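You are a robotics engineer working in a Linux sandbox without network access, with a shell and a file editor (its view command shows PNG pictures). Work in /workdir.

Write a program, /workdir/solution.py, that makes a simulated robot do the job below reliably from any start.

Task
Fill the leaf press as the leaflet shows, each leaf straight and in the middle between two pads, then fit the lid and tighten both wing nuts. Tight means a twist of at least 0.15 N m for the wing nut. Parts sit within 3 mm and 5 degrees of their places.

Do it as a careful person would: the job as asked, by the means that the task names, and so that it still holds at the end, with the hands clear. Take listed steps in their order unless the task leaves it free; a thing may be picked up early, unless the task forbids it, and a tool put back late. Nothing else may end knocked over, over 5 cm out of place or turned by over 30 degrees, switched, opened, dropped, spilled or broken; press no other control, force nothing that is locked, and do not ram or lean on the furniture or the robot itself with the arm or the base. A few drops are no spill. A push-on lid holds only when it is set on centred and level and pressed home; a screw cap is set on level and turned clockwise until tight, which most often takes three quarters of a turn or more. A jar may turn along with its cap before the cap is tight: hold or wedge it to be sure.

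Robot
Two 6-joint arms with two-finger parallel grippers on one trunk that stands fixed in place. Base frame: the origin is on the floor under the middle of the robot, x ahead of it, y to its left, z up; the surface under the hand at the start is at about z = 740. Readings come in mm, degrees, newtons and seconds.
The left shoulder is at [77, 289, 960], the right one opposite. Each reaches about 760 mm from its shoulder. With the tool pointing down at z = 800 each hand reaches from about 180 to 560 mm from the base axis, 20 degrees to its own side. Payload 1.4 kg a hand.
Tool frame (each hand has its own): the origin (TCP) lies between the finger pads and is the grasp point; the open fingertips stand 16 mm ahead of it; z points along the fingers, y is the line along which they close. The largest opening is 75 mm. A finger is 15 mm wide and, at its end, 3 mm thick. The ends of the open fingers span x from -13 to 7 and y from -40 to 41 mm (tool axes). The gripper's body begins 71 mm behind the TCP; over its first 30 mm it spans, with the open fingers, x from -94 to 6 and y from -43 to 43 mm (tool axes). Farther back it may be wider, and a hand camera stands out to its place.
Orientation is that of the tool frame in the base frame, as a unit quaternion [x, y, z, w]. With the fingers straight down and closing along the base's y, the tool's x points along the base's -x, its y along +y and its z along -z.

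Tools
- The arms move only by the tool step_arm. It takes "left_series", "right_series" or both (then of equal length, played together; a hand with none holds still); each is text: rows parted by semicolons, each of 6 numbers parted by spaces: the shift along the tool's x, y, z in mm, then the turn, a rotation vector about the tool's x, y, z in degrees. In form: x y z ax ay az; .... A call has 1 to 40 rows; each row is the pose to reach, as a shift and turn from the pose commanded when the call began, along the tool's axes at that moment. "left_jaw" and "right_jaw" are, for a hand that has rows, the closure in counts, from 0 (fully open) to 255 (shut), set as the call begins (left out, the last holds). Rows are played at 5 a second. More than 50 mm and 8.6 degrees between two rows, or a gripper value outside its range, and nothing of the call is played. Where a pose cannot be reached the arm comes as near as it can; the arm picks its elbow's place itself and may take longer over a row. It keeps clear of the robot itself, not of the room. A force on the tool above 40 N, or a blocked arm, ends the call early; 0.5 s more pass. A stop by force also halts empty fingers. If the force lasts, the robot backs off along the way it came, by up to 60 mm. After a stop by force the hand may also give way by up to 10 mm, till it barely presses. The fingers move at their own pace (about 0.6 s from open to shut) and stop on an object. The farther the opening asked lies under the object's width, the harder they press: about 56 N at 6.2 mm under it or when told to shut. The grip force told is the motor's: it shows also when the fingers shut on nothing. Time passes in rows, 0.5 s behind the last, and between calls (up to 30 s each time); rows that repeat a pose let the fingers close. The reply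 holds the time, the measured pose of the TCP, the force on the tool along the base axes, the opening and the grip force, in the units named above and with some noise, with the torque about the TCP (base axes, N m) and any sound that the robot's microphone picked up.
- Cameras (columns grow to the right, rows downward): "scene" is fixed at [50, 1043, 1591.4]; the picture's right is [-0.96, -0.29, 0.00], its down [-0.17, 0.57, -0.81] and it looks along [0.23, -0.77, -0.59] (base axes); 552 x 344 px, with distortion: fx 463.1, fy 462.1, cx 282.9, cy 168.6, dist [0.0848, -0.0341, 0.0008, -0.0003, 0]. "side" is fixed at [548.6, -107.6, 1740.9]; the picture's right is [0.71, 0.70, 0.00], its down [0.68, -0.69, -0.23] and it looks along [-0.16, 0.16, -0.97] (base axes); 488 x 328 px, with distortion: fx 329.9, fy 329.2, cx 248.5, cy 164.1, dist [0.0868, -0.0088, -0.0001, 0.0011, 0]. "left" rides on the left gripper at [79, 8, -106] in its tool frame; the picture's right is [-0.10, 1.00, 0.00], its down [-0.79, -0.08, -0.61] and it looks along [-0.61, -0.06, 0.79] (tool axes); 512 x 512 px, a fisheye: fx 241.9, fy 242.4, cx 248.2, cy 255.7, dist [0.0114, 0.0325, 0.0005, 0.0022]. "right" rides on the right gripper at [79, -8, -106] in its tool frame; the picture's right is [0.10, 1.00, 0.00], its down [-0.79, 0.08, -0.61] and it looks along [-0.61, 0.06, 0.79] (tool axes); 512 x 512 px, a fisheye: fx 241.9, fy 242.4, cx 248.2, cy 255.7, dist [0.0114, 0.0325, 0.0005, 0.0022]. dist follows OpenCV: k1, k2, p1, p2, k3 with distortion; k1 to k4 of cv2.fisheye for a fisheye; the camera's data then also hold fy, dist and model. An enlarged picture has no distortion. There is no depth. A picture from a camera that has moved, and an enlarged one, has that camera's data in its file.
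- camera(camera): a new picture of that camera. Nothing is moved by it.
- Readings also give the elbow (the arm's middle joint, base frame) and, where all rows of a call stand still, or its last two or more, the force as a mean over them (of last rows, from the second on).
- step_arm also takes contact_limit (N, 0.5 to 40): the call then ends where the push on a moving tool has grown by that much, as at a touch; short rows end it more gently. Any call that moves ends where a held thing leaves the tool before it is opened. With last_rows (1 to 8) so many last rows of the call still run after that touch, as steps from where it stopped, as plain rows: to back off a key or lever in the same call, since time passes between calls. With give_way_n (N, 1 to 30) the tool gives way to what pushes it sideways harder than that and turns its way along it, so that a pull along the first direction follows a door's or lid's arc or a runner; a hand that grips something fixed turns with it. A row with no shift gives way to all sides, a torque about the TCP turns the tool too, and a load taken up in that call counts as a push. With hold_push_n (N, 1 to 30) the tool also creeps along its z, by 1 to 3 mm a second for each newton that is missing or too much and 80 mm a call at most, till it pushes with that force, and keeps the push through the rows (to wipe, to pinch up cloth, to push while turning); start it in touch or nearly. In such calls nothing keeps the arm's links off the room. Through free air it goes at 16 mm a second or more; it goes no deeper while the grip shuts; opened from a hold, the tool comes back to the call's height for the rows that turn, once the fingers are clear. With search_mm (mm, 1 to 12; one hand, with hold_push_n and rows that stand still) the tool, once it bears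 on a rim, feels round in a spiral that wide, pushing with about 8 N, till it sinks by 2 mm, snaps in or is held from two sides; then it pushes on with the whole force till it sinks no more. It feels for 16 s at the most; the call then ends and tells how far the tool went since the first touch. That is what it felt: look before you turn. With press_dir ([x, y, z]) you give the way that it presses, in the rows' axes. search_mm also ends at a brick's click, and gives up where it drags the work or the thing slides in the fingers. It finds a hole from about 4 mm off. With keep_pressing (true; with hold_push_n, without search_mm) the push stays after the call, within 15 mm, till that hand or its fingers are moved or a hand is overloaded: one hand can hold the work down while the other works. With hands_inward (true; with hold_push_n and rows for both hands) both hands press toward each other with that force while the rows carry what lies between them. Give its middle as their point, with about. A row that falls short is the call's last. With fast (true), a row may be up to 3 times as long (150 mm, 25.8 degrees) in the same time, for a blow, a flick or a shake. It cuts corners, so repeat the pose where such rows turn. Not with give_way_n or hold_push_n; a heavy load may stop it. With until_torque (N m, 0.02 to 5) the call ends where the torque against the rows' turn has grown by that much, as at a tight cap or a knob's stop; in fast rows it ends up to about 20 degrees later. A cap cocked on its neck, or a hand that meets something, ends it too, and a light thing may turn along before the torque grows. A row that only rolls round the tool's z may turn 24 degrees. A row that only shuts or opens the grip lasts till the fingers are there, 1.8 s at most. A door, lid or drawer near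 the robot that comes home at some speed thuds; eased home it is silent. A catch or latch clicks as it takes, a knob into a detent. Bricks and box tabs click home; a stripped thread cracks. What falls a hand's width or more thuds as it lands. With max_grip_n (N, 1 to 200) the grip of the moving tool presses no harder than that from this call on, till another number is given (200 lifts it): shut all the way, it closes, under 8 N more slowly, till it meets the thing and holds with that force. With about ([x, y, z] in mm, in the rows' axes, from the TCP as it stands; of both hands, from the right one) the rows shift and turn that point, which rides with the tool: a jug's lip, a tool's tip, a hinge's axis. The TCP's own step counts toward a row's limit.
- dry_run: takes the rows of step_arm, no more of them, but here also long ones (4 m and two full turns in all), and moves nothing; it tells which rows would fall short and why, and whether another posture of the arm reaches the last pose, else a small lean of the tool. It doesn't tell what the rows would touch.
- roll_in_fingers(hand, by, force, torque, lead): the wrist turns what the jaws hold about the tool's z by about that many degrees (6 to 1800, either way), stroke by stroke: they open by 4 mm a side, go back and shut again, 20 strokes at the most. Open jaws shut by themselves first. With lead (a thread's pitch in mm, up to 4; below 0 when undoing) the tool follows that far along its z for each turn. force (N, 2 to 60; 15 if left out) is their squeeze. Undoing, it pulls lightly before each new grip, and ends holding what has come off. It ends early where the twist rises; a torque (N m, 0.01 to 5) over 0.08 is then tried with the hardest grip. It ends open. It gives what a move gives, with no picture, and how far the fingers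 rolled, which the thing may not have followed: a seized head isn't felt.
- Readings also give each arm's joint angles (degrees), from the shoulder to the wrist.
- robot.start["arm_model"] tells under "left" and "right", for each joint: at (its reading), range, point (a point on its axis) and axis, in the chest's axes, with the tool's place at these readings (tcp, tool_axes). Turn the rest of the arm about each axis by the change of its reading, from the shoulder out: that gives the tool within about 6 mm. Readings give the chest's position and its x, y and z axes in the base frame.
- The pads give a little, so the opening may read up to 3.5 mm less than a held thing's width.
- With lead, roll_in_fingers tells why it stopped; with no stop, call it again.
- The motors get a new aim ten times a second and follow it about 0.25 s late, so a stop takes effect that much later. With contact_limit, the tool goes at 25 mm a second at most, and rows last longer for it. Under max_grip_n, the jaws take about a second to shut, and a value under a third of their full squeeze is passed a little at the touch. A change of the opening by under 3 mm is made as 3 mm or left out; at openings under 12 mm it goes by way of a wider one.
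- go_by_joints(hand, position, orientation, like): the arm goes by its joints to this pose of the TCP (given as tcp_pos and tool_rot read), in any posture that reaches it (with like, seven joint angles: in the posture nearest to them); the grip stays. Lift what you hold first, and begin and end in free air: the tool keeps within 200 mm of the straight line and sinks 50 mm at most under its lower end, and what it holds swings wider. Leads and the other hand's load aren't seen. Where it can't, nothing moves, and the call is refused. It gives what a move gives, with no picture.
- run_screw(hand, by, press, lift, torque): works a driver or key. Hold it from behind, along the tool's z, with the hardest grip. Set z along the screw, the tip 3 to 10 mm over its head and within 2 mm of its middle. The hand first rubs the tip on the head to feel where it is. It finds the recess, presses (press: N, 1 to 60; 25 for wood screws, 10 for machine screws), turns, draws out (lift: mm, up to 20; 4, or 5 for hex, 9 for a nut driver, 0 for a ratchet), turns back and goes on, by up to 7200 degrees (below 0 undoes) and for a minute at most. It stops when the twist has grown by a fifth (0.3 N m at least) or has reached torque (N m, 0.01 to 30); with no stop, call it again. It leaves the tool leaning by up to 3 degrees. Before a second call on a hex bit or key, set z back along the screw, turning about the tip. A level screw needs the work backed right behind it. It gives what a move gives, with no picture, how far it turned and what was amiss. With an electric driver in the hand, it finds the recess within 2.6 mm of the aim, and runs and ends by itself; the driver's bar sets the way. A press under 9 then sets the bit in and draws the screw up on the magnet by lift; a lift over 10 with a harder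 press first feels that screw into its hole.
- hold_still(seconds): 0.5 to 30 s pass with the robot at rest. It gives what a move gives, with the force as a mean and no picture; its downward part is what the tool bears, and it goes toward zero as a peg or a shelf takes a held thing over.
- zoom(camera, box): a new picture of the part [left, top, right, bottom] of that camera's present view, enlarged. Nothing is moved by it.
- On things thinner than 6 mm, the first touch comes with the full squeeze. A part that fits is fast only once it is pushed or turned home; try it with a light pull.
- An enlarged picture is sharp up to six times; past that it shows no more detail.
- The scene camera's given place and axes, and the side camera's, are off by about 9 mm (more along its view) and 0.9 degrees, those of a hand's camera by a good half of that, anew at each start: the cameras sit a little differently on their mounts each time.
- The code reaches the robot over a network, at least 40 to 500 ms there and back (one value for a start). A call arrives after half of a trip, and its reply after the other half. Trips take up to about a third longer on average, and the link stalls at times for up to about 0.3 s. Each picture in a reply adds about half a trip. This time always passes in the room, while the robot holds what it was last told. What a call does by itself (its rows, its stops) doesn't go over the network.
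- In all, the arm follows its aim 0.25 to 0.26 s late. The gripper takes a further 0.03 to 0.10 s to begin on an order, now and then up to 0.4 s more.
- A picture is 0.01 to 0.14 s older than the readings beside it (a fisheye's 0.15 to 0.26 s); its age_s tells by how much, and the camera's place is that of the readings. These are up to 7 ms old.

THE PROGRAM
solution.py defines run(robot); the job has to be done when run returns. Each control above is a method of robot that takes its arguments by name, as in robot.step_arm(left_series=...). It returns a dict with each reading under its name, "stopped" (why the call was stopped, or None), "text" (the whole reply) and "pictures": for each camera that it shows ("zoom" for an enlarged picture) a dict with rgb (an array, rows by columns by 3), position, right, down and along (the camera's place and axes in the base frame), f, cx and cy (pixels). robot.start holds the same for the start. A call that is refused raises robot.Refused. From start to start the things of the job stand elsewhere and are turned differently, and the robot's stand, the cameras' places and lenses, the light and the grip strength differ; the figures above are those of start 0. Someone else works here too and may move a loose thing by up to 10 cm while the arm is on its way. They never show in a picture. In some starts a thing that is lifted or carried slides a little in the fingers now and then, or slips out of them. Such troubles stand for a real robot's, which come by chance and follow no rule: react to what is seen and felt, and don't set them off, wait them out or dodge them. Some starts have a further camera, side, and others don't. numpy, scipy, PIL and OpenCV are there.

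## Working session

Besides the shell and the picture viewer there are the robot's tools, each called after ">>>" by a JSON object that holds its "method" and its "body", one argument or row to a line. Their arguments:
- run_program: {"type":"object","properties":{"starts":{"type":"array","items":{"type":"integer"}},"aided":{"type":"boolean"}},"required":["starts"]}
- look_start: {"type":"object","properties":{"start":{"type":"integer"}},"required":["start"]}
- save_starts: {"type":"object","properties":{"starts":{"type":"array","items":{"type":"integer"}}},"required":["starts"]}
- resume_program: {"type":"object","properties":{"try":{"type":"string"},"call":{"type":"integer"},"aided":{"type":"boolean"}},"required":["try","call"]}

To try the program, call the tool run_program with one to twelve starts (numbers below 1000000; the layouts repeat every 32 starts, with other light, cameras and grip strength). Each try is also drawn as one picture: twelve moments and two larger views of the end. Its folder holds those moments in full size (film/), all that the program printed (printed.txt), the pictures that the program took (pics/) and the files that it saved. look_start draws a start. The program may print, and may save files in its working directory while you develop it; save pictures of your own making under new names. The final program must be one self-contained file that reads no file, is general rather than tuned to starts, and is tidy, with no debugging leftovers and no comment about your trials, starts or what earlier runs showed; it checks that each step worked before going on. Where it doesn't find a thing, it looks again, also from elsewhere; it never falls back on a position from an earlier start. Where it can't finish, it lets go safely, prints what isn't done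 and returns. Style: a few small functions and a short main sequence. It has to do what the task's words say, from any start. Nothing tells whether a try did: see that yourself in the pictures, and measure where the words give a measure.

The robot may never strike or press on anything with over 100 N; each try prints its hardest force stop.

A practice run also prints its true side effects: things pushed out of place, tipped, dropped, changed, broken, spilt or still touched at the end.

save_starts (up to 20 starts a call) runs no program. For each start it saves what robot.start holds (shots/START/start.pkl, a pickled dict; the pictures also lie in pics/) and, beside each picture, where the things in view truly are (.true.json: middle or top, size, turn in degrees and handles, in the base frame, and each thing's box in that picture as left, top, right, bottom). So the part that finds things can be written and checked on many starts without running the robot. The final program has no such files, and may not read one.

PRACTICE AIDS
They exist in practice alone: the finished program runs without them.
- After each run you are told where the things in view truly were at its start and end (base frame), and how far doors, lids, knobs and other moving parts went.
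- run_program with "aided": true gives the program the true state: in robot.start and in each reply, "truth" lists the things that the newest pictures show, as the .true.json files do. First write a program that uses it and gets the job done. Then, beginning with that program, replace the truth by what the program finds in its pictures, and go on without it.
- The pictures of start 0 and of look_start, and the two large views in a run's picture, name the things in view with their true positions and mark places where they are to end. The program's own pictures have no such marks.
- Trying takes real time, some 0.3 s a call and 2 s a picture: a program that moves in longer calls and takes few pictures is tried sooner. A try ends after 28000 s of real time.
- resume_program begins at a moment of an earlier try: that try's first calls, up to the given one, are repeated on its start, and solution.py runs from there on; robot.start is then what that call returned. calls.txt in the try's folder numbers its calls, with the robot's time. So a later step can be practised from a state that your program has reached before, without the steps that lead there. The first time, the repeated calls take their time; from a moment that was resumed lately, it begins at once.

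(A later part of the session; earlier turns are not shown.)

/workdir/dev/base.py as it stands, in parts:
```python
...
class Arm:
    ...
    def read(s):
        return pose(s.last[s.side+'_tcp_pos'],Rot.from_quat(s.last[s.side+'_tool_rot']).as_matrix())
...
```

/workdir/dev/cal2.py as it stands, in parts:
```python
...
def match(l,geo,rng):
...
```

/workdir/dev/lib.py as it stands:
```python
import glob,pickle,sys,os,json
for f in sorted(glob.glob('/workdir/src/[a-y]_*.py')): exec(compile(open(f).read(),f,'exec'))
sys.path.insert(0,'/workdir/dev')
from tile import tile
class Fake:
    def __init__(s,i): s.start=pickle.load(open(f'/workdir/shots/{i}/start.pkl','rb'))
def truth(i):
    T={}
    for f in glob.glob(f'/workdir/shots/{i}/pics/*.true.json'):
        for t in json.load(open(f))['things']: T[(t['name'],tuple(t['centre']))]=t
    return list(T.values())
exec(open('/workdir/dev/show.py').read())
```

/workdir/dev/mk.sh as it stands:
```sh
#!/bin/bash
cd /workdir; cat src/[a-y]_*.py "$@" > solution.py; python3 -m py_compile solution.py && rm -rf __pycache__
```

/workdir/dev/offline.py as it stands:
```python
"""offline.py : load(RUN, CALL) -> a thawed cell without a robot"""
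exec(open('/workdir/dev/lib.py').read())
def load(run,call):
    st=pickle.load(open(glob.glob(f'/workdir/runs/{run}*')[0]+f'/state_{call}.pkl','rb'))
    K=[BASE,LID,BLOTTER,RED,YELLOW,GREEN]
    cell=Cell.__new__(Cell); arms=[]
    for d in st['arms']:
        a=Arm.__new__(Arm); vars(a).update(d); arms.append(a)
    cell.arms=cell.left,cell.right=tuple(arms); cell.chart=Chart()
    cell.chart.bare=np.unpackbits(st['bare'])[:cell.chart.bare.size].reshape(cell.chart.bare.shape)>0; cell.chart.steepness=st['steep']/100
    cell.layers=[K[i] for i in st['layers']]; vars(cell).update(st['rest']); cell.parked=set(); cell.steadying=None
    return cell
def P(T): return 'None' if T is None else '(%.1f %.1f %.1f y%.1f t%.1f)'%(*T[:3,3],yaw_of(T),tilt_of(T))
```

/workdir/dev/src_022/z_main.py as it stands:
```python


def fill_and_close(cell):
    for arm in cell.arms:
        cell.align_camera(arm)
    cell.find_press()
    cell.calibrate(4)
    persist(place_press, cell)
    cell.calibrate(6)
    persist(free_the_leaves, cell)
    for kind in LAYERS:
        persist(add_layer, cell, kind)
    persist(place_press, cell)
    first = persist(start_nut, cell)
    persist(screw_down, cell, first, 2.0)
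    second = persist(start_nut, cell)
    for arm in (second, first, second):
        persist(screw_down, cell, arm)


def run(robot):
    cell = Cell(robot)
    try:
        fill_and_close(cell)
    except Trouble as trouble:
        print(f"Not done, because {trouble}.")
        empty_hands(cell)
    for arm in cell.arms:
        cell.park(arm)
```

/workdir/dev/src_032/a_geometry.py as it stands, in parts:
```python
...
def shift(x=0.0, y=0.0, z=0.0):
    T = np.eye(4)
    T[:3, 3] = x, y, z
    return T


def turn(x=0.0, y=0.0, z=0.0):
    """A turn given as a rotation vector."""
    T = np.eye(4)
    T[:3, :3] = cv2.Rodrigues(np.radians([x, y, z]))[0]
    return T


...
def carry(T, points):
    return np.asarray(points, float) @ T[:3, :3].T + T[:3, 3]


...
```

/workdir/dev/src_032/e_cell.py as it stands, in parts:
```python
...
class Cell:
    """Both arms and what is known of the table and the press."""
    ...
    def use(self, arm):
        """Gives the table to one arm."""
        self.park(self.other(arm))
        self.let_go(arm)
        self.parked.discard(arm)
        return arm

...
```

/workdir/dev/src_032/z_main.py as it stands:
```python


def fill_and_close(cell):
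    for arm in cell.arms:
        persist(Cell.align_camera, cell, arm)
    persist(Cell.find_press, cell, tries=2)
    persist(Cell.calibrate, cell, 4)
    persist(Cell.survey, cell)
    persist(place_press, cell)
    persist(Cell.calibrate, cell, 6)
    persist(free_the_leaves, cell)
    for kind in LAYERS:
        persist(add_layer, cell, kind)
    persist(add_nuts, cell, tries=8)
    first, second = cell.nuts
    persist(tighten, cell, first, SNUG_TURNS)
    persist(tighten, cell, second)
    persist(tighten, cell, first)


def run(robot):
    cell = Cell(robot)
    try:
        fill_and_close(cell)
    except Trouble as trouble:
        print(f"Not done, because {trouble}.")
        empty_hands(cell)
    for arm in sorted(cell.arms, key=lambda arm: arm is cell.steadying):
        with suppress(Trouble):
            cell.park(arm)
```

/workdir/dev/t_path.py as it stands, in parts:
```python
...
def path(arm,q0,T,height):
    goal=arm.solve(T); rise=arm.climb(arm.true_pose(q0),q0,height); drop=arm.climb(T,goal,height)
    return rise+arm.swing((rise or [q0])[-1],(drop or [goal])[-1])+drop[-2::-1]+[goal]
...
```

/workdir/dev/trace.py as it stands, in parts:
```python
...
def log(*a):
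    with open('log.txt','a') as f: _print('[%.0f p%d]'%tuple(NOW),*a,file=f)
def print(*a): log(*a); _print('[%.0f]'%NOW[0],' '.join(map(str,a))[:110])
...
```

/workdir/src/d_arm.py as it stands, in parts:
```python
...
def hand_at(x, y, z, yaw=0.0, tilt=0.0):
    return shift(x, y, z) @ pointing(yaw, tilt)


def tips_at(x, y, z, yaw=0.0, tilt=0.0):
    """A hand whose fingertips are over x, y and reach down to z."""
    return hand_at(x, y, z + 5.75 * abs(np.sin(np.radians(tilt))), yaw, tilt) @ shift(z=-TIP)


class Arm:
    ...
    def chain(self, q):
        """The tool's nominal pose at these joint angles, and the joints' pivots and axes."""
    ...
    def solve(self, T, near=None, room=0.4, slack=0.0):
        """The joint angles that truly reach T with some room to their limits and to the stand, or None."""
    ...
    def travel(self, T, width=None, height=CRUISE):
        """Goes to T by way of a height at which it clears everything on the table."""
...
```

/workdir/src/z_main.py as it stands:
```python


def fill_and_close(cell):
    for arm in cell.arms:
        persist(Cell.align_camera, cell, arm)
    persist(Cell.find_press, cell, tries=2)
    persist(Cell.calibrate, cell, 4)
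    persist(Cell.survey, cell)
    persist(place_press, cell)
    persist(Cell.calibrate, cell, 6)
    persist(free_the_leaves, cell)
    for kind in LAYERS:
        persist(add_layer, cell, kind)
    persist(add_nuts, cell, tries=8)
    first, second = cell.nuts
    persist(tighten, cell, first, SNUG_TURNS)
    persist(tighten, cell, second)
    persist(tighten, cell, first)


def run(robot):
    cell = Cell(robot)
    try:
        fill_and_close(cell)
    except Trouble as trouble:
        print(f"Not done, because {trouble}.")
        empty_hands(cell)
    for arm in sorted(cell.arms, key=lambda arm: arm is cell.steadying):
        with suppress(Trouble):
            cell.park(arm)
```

```bash
cd /workdir && cat > /tmp/exp.py <<'EOF'
def dry(arm,qs):
    a,w=arm.aim,arm.way
    rows=arm.rows(qs); arm.aim,arm.way=a,w
    return arm.robot.dry_run(**{arm.side+'_series':rows})['text']
STAND_FRONT=0
def run(robot):
    cell=Cell(robot); out=[]
    for arm,ys in ((cell.left,(400,330,-40)),(cell.right,(-40,-130))):
        arm.limits[1,2]=175
        cell.use(arm)
        for width in (72,52):
            arm.travel(hand_at(330,ys[0],860,0),width)
            for y in ys:
              for heading in (90,-90):
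                for tilt,lean,z in ((0,0,745),(0,0,775),(0,0,800),(0,0,830),(20,0,745),(-20,0,745),(45,0,745),(0,8,745),(0,16,745)):
                    qs=[];xs=[];q=None
                    for x in np.r_[320,300,280,np.arange(260,175,-2.5)]:
                        T=shift(x,y,z)@turn(y=lean)@tips_at(0,0,0,heading,tilt); q2=arm.solve(T,q)
                        if q2 is not None: q=q2; qs.append(q); xs.append(x)
                    if len(qs)<5: continue
                    arm.aim=arm.q
                    try: t=dry(arm,qs)
                    except arm.robot.Refused as e: t='REF '+str(e)
                    m=re.search(r'short: row (\d+).*?\(row \d+: (.*?);',t)
                    b=int(m[1])-1 if m else None
                    out.append((arm.side,width,y,heading,tilt,lean,z,xs,qs,t)); log(arm.side,width,y,heading,'tilt',tilt,'lean',lean,z,'->', f'ok to {xs[-1]}' if b is None else f'{xs[b]} elbow {qs[b][2]:.0f} {m[2][-22:]} '+t.split('short by')[1][:8])
    pickle.dump(out,open('dry.pkl','wb'))
EOF
dev/mk.sh dev/trace.py src/z_main.py /tmp/exp.py
```

```text
(no output)
```

>>> {"method": "run_program", "body": {
  "starts": [9],
  "aided": true
}}

```text
start 9: the program ran to its end; ended at 59 s after 130 calls; force stops 0; side effects: none; picture: runs/035_start9/film.png
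truly, at the start (base frame, mm): press base middle [373.0, 223.0, 769.0], turned 144.0 degrees; blotting pad middle [219.0, 402.0, 754.0], turned -86.0 degrees; red oak leaf middle [305.0, -34.0, 753.0], turned -89.0 degrees; blotting pad middle [304.0, 407.0, 754.0], turned -86.0 degrees; yellow beech leaf middle [390.0, -32.0, 753.0], turned -89.0 degrees; blotting pad middle [389.0, 413.0, 754.0], turned -86.0 degrees; green salal leaf middle [220.0, -36.0, 753.0], turned -89.0 degrees; blotting pad middle [474.0, 418.0, 754.0], turned -86.0 degrees; press lid middle [468.0, 16.0, 756.0], turned -102.0 degrees; wing nut middle [521.0, 236.0, 750.0], turned -108.0 degrees; wing nut middle [523.0, 139.0, 750.0], turned -71.0 degrees; leaf rest middle [348.0, -33.0, 746.0], turned -89.0 degrees; pad rest middle [347.0, 410.0, 746.0], turned -86.0 degrees; leaf press leaflet middle [693.0, 196.0, 873.0], turned -94.0 degrees
truly, at the end (base frame, mm): press base middle [373.0, 223.0, 769.0], turned 144.0 degrees; blotting pad middle [219.0, 402.0, 754.0], turned -86.0 degrees; red oak leaf middle [305.0, -34.0, 753.0], turned -89.0 degrees; blotting pad middle [304.0, 407.0, 754.0], turned -86.0 degrees; yellow beech leaf middle [390.0, -32.0, 753.0], turned -89.0 degrees; blotting pad middle [389.0, 413.0, 754.0], turned -86.0 degrees; green salal leaf middle [220.0, -36.0, 753.0], turned -89.0 degrees; blotting pad middle [474.0, 418.0, 754.0], turned -86.0 degrees; press lid middle [468.0, 16.0, 756.0], turned -102.0 degrees; wing nut middle [521.0, 236.0, 750.0], turned -108.0 degrees; wing nut middle [523.0, 139.0, 750.0], turned -71.0 degrees; leaf rest middle [348.0, -33.0, 746.0], turned -89.0 degrees; pad rest middle [347.0, 410.0, 746.0], turned -86.0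 degrees; oak tray middle [325.0, 690.0, 751.0], turned -90.0 degrees; twin vase middle [507.0, 700.0, 789.0], turned -90.0 degrees; leaf press leaflet middle [693.0, 196.0, 873.0], turned -94.0 degrees
```

```bash
cd /workdir && python3 - <<'EOF'
import re,collections
R=collections.OrderedDict()
for l in open('/workdir/runs/035_start9/log.txt'):
    m=re.match(r'\[.*?\] (\w+) (\d+) (-?\d+) (-?\d+) tilt (-?\d+) lean (\d+) (\d+) -> (.*)',l)
    if not m: print(l); continue
    r=m[8]; r=r.replace('ok to ','<') if r.startswith('ok') else r.split()[0]+('' if 'body' in r else '?')+'/'+re.findall(r'([\d.]+) mm',r+' 0 mm')[0][:-2]
    R.setdefault(m.group(1,2,3,4),{})[m.group(5,6,7)]=r
cols=list(dict.fromkeys(k for v in R.values() for k in v))
print(' '*22,*['%10s'%'/'.join(k) for k in cols])
for k,v in R.items(): print('%22s'%' '.join(k),*['%10s'%v.get(c,'') for c in cols])
EOF
```

```text
                          0/0/745    0/0/775    0/0/800    0/0/830   20/0/745  -20/0/745   45/0/745    0/8/745   0/16/745
        left 72 400 90    220.0/5    222.5/3    215.0/5    205.0/4    220.0/5    220.0/5    222.5/3    210.0/5    200.0/3
       left 72 400 -90    222.5/4    222.5/4    217.5/5    205.0/4               222.5/3               212.5/3    200.0/4
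        left 72 330 90    222.5/3    222.5/4    217.5/5    205.0/5    222.5/3    222.5/3     <250.0    210.0/5    200.0/4
       left 72 330 -90    222.5/4    225.0/3    217.5/5    205.0/5    222.5/4    222.5/4               212.5/4    200.0/4
       left 72 -40 -90    225.0/5    227.5/3    220.0/5    207.5/5    225.0/5    227.5/3    225.0/5    215.0/5    205.0/4
        left 52 400 90    210.0/5    210.0/5    205.0/4    195.0/3    210.0/5    212.5/3    212.5/3    200.0/5    190.0/4
       left 52 400 -90    210.0/5    212.5/4    207.5/3    195.0/4               210.0/5               200.0/5    190.0/4
        left 52 330 90    210.0/5    212.5/4    207.5/3    195.0/4    210.0/5    212.5/3     <250.0    200.0/5    190.0/4
       left 52 330 -90    212.5/3    212.5/5    207.5/4    195.0/4    212.5/3    212.5/3               200.0/5    190.0/4
       left 52 -40 -90    212.5/4    212.5/5    205.0/5    195.0/4    212.5/4    212.5/4    212.5/4    202.5/4    190.0/5
       right 72 -40 90    220.0/5    222.5/3    215.0/4    202.5/5    222.5/3    222.5/3    222.5/3    212.5/3    200.0/4
      right 72 -130 90    220.0/5    222.5/3    215.0/4    202.5/4    222.5/3    222.5/4    222.5/3    212.5/3    200.0/4
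     right 72 -130 -90                                                           220.0/5                           <250.0
       right 52 -40 90    212.5/3    212.5/3    205.0/4    192.5/5    210.0/5    212.5/3    210.0/5    200.0/5    190.0/4
      right 52 -130 90    212.5/3    212.5/3    205.0/4    192.5/5    210.0/5    212.5/3    212.5/3    200.0/5    190.0/4
     right 52 -130 -90                                                           210.0/5                           <250.0
```

```bash
cd /workdir
cat > /tmp/o4.py <<'EOF'
exec(open('/workdir/dev/offline.py').read())
import re
for d in sorted(glob.glob('/workdir/runs/02[5-9]_*')+glob.glob('/workdir/runs/032_*')):
    calls=sorted(int(re.findall(r'state_(\d+)',f)[0]) for f in glob.glob(d+'/state_*'))
    if len(calls)<7: continue
    try: c=load(os.path.basename(d),calls[6])
    except Exception as e: print(d,e); continue
    s=os.path.basename(d)+' '
    for arm,y in ((c.left,400),(c.right,-40)):
        arm.limits[:,2]=28,175
        for h in (90,-90):
            T=tips_at(300,y,745,h); q=arm.solve(T)
            if q is None: s+='   --   '; continue
            p=[0,0,-60]
            s+=' %5.1f  '%(carry(arm.chain(q)[0],p)-carry(T,p))[0]
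    print(s)
EOF
python3 /tmp/o4.py
```

```text
025_start0   11.6     6.5    -1.8     --   
025_start1   18.5    26.3     8.0     --   
025_start10   16.4    20.7     6.0     --   
025_start29   -2.4    -0.0    -4.5     --   
025_start6    2.8    -3.7     1.0     --   
025_start8   11.9    18.4     4.4     --   
027_start0   10.3     5.5    -0.9     --   
027_start12    8.3    15.5     3.9     --   
027_start20   -4.0    -3.4    -4.7     --   
027_start24  -15.8   -22.9   -11.9     --   
027_start29   -1.5     2.0    -3.0     --   
027_start3   -0.3    -2.5     1.0     --   
027_start5   12.2    15.1     6.8     --   
027_start8    8.9    15.1     5.3     --   
032_start24  -15.2   -22.8   -11.0     --   
032_start29   -2.4     0.8    -2.8     --   
032_start34    2.1     3.5     0.8     --   
032_start35   -1.8    -4.4     0.7     --   
032_start37   14.1    17.6     7.9     --   
032_start44   11.2    18.3     5.7     --   
032_start45    3.8     5.2     2.0     --   
032_start49    1.2     8.4    -1.6     --   
```

```bash
cd /workdir && python3 - <<'EOF'
import cv2,numpy as np,glob
ims=[cv2.imread(f'/workdir/shots/9/pics/{n}') for n in sorted(__import__('os').listdir('/workdir/shots/9/pics')) if n.endswith('png')]
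print([i.shape for i in ims])
a=cv2.imread('/workdir/runs/032_start34/film/'+sorted(__import__('os').listdir('/workdir/runs/032_start34/film'))[-1])
ims=[cv2.resize(i,None,fx=640/i.shape[0],fy=640/i.shape[0],interpolation=cv2.INTER_CUBIC) for i in ims]
cv2.imwrite('/workdir/view/t.png',np.hstack(ims[:3])[:, :2000])
EOF
```

```text
[(512, 512, 3), (512, 512, 3), (344, 552, 3), (328, 488, 3)]
```

View /workdir/view/t.png

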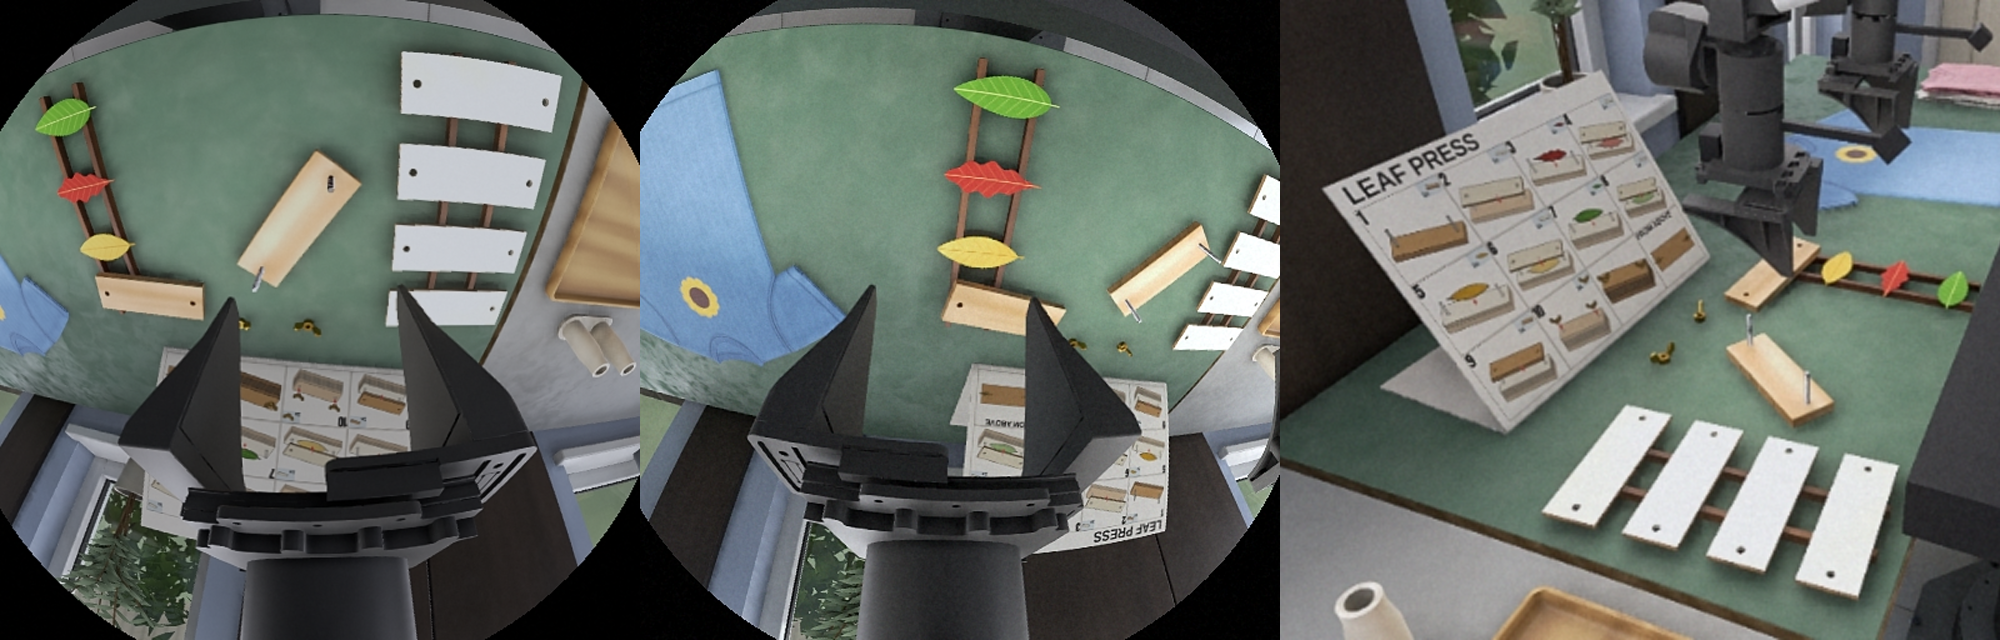

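```bash
cd /workdir && wc -l src/*.py && cat src/a_geometry.py src/b_shapes.py
```

```text
  103 src/a_geometry.py
  147 src/b_shapes.py
  347 src/c_vision.py
  411 src/d_arm.py
  207 src/e_cell.py
  345 src/f_layers.py
  400 src/g_nuts.py
   30 src/z_main.py
 1990 total
"""Fills a leaf press with pads and leaves, fits the lid and tightens both wing nuts.

Lengths are in mm and angles in degrees unless a name says otherwise. Poses are 4 x 4 matrices.
The arms' readings are only roughly true, so every grasp and every placing is measured with the
hand's camera, by fitting the known outline of the part to an enlarged picture.
"""
from contextlib import suppress
from itertools import islice, product

import cv2
import numpy as np
from numpy.linalg import inv, norm
from scipy.spatial.transform import Rotation

TABLE = 740.0
UP = np.array([0.0, 0.0, 1.0])


class Trouble(Exception):
    """A step did not work out."""


# ---------------------------------------------------------------- geometry

def shift(x=0.0, y=0.0, z=0.0):
    T = np.eye(4)
    T[:3, 3] = x, y, z
    return T


def turn(x=0.0, y=0.0, z=0.0):
    """A turn given as a rotation vector."""
    T = np.eye(4)
    T[:3, :3] = cv2.Rodrigues(np.radians([x, y, z]))[0]
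    return T


def from_six(v):
    return shift(*v[:3]) @ turn(*v[3:])


def to_six(T):
    return np.r_[T[:3, 3], np.degrees(cv2.Rodrigues(T[:3, :3])[0][:, 0])]


def frame(origin, axes):
    T = shift(*origin)
    T[:3, :3] = Rotation.from_matrix(np.array(axes).T).as_matrix()
    return T


def carry(T, points):
    return np.asarray(points, float) @ T[:3, :3].T + T[:3, 3]


def level(x, y, z, yaw):
    return shift(x, y, z) @ turn(z=yaw)


def yaw_of(T):
    return np.degrees(np.arctan2(T[1, 0], T[0, 0]))


def tilt_of(T):
    return np.degrees(np.arccos(np.clip(T[2, 2], -1, 1)))


def flattened(T, pivot=np.zeros(3), height=None):
    """The level pose that leaves a point of the part where T has it, or puts it at the given height."""
    x, y, z = carry(T, pivot)
    return level(x, y, z if height is None else height, yaw_of(T)) @ shift(*-pivot)


def wrap(angle, period=360):
    return (angle + period / 2) % period - period / 2


def apart(A, B):
    """Level distance between two poses."""
    return norm(A[:2, 3] - B[:2, 3])


def between(A, B, share):
    v = to_six(inv(A) @ B)
    return A @ from_six(v * share)


def box(x, y, low, high):
    return np.array([[i * x, j * y, z] for i in (-1, 1) for j in (-1, 1) for z in (low, high)], float)


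def circle(x, radius, z, count=20):
    a = np.linspace(0, 2 * np.pi, count, endpoint=False)
    return np.c_[x + radius * np.cos(a), radius * np.sin(a), np.full(count, z)]


def cylinder(x, radius, low, high):
    return np.r_[circle(x, radius, low), circle(x, radius, high)]


def rectangle(x, y, z):
    return np.array([[x, y, z], [-x, y, z], [-x, -y, z], [x, -y, z]], float)

# ---------------------------------------------------------------- what the parts look like

HALF_LENGTH, HALF_WIDTH = 80.0, 28.0
BOLT_X, BOLT_RADIUS, BOLT_TOP, CHAMFER, HOLE_RADIUS = 66.0, 3.0, 56.2, 0.6, 4.0
ENDS = (-BOLT_X, BOLT_X)
BOARD, PAD, LEAF, REST, FEET = 12.0, 4.5, 2.0, 12.0, 2.0
FULL = 2 * BOARD + 4 * PAD + 3 * LEAF
HUB_RADIUS, HUB_HEIGHT, WING_HALF = 7.5, 8.5, 1.4
WING = [(5.9, 2.2), (17.4, 7.8), (18.3, 9.2), (19.5, 17.2), (17.5, 20.1), (11.3, 20.1), (5.2, 8.1)]
NUT_ON_SIDE = 116.0
NUT_LOOKS = 0.98
"""Shiny brass loses its very edge in a picture, so a nut looks this much smaller."""
TIP = 16.0
BLADES = {
    "red": [0.8, 2.9, 4.2, 5.7, 8.1, 11.1, 13.1, 13.0, 12.1, 12.8, 15.8, 18.9,
            19.2, 16.7, 14.2, 14.3, 16.1, 16.9, 14.7, 10.9, 8.0, 6.6, 4.8, 0.7],
    "yellow": [1.1, 5.1, 8.0, 10.5, 12.6, 14.5, 15.9, 17.2, 18.2, 18.8, 19.3, 19.4,
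               19.3, 19.0, 18.3, 17.4, 16.3, 14.9, 13.3, 11.5, 9.4, 7.1, 4.4, 0.5],
    "green": [1.3, 7.8, 11.1, 13.7, 15.6, 17.0, 18.1, 18.8, 19.2, 19.4, 19.3, 18.9,
              18.4, 17.7, 16.8, 15.8, 14.5, 13.1, 11.6, 9.9, 8.1, 6.1, 3.9, 0.6],
}
"""Half widths of each leaf from stem to tip, at the stations below."""
STATIONS = np.linspace(-42, 50, 24)

INKS = {
    "wood": lambda r, g, b: r - 0.8 * g,
    "pad": lambda r, g, b: 0.6 * b,
    "red": lambda r, g, b: 0.6 * (r - g),
    "yellow": lambda r, g, b: 0.6 * (g - b) + 0.15 * r,
    "green": lambda r, g, b: 0.6 * (g - b),
    "brass": lambda r, g, b: 120 * np.clip((r - b) / (np.maximum(r, g) + 20), 0.05, 0.62),
}
"""For each material, a mix of the colour channels that drops where its outline is left."""


def colour_mask(material, rgb):
    """Which pixels have the material's colour."""
    r, g, b = np.moveaxis(rgb, -1, 0)
    value = np.maximum(rgb.max(-1), 1)
    red, yellow = (r - g) / value, (g - b) / value
    table = (red < -0.035) & (yellow > 0.03) & (yellow < 0.33)
    if material == "table":
        return table
    if material == "wood":
        return (red > 0.005) & (red < 0.33) & (yellow > 0.075) & (yellow < 0.4) & (value > 105)
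    if material == "pad":
        return (abs(red) < 0.1) & (abs(yellow) < 0.11) & (red + yellow < 0.17) & (value > 110) & ~table
    if material == "red":
        return (red > 0.33) & (yellow < 0.36 * red) & (value > 90)
    if material == "yellow":
        bleached = (value > 210) & (red > -0.06) & (yellow > 0.14 + 1.3 * np.maximum(red, 0))
        return bleached | (red > 0) & (red < 0.33) & (yellow > 0.36) & (value > 120)
    if material == "green":
        return (red < -0.1) & (yellow > np.where(value > 215, 0.25, 0.34)) & (value > 70)
    return (red > -0.08) & (red < 0.45) & (red + yellow > 0.36) & (yellow > 0.24) & (value > 20)


class Shape:
    """A part's outline in its own frame, whose origin is in the middle of its underside.

    solids are convex pieces that merge into one silhouette, loops are flat outlines, holes are
    rims with the material outside, and posts are bare steel that stands in front of the rest.
    slop is how far the real outline may stray from this one.
    """

    def __init__(self, material, solids=(), loops=(), holes=(), posts=(), slop=0.0):
        self.material, self.solids, self.loops, self.holes, self.posts = material, solids, loops, holes, posts
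        self.slop, self.points = slop, np.vstack([*solids, *loops, *posts])
        self.spacing = np.clip(max(norm(np.ptp(piece, axis=0)) for piece in [*solids, *loops, *posts]) / 70, 0.6, 2.5)


def bolts(height, ends=ENDS):
    """What stands out of a press that is filled to this height."""
    return [np.r_[cylinder(x, BOLT_RADIUS, height, BOLT_TOP - CHAMFER), circle(x, BOLT_RADIUS - CHAMFER, BOLT_TOP)]
            for x in ends]


def top_shape(height):
    """A press that is filled to this height. Its layers have some play on the bolts."""
    if height == BOARD:
        return Shape("wood", solids=[box(HALF_LENGTH, HALF_WIDTH, 0, BOARD)], posts=bolts(BOARD))
    if height < FULL:
        return Shape("pad", loops=[rectangle(HALF_LENGTH, HALF_WIDTH, height)], slop=1.6)
    return Shape("wood", solids=[box(HALF_LENGTH, HALF_WIDTH, 0, FULL)], slop=1.6)


def rims(z):
    return [circle(x, HOLE_RADIUS, z) for x in ENDS]


def leaf_shape(colour):
    edge = np.c_[np.r_[-50, STATIONS], np.r_[0.7, BLADES[colour]], np.full(len(STATIONS) + 1, LEAF)]
    return Shape(colour, loops=[np.r_[edge, edge[::-1] * [1, -1, 1]]])


def nut_shape(T=np.eye(4)):
    wing = np.array([[x, y, z] for x, z in WING for y in (-WING_HALF, WING_HALF)])
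    pieces = cylinder(0, HUB_RADIUS, 0, HUB_HEIGHT), wing, wing * [-1, 1, 1]
    return Shape("brass", solids=[carry(T, NUT_LOOKS * piece) for piece in pieces])


def finger_outline(width, sign):
    """The end of one finger as the hand's camera sees it, in the tool frame."""
    edge = [(-17, 0, 0.5), (-5.5, 0, 15.8), (5, 0, 15.8), (6, 1.6, 16), (6, 3, 14.2), (6, 5, 2.5), (6, 7.3, -10)]
    return (np.array(edge) + [0, width / 2, 0]) * [1, sign, 1]


def finger_solid(width, sign):
    corners = [(-5.5, 0, 16), (6, 0, 16), (6, 3, 15), (-5.5, 3, 16),
               (6, 0, -71), (6, 34, -71), (-94, 0, -71), (-94, 12, -71)]
    return (np.array(corners) + [0, width / 2, 0]) * [1, sign, 1]


def fingertips(width):
    return box(5.75, width / 2 + 1.5, TIP, TIP)


def lowest(T, points):
    return carry(T, points)[:, 2].min()


PALM = box(50, 50, -160, -71) + [-44, 0, 0]
HULL = np.array([(x, y, z) for y in (-45, -15, 15, 45) for x, z in
                 [(-60, -28), (-91, -46), (-94, -100), (-94, -150), (-94, -210), (-45, -71), (6, -71), (6, -150)]]
                + [(x, y, z) for y in (-18, 18) for x, z in [(30, -45), (45, -95), (89, -96), (104, -116)]], float)
"""Points on the gripper's body, wrist, camera and the camera's line of sight, in the tool frame."""


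class Kind:
    """One sort of flat part: how it looks, how it is held, and on which side to look for it first."""

    def __init__(self, name, shape, thickness, width, squeeze, depth, side):
        self.name, self.shape, self.thickness, self.side = name, shape, thickness, side
        self.width, self.squeeze, self.depth = width, squeeze, depth
        self.is_leaf = shape.material in BLADES
        self.corners = shape.loops[0] if self.is_leaf else rectangle(HALF_LENGTH, HALF_WIDTH, 0)


BASE = Kind("press base", top_shape(BOARD), BOARD, 56, squeeze=30, depth=0.5, side=0)
LID = Kind("lid", Shape("wood", solids=[box(HALF_LENGTH, HALF_WIDTH, 0, BOARD)], holes=rims(BOARD)),
           BOARD, 56, squeeze=30, depth=2, side=-1)
BLOTTER = Kind("pad", Shape("pad", loops=[rectangle(HALF_LENGTH, HALF_WIDTH, PAD)], holes=rims(PAD)),
               PAD, 56, squeeze=15, depth=7, side=1)
RED, YELLOW, GREEN = (Kind(colour + " leaf", leaf_shape(colour), LEAF, 40, squeeze=6, depth=7, side=-1)
                      for colour in BLADES)
LAYERS = [BLOTTER, RED, BLOTTER, YELLOW, BLOTTER, GREEN, BLOTTER, LID]
NUT = nut_shape()
```

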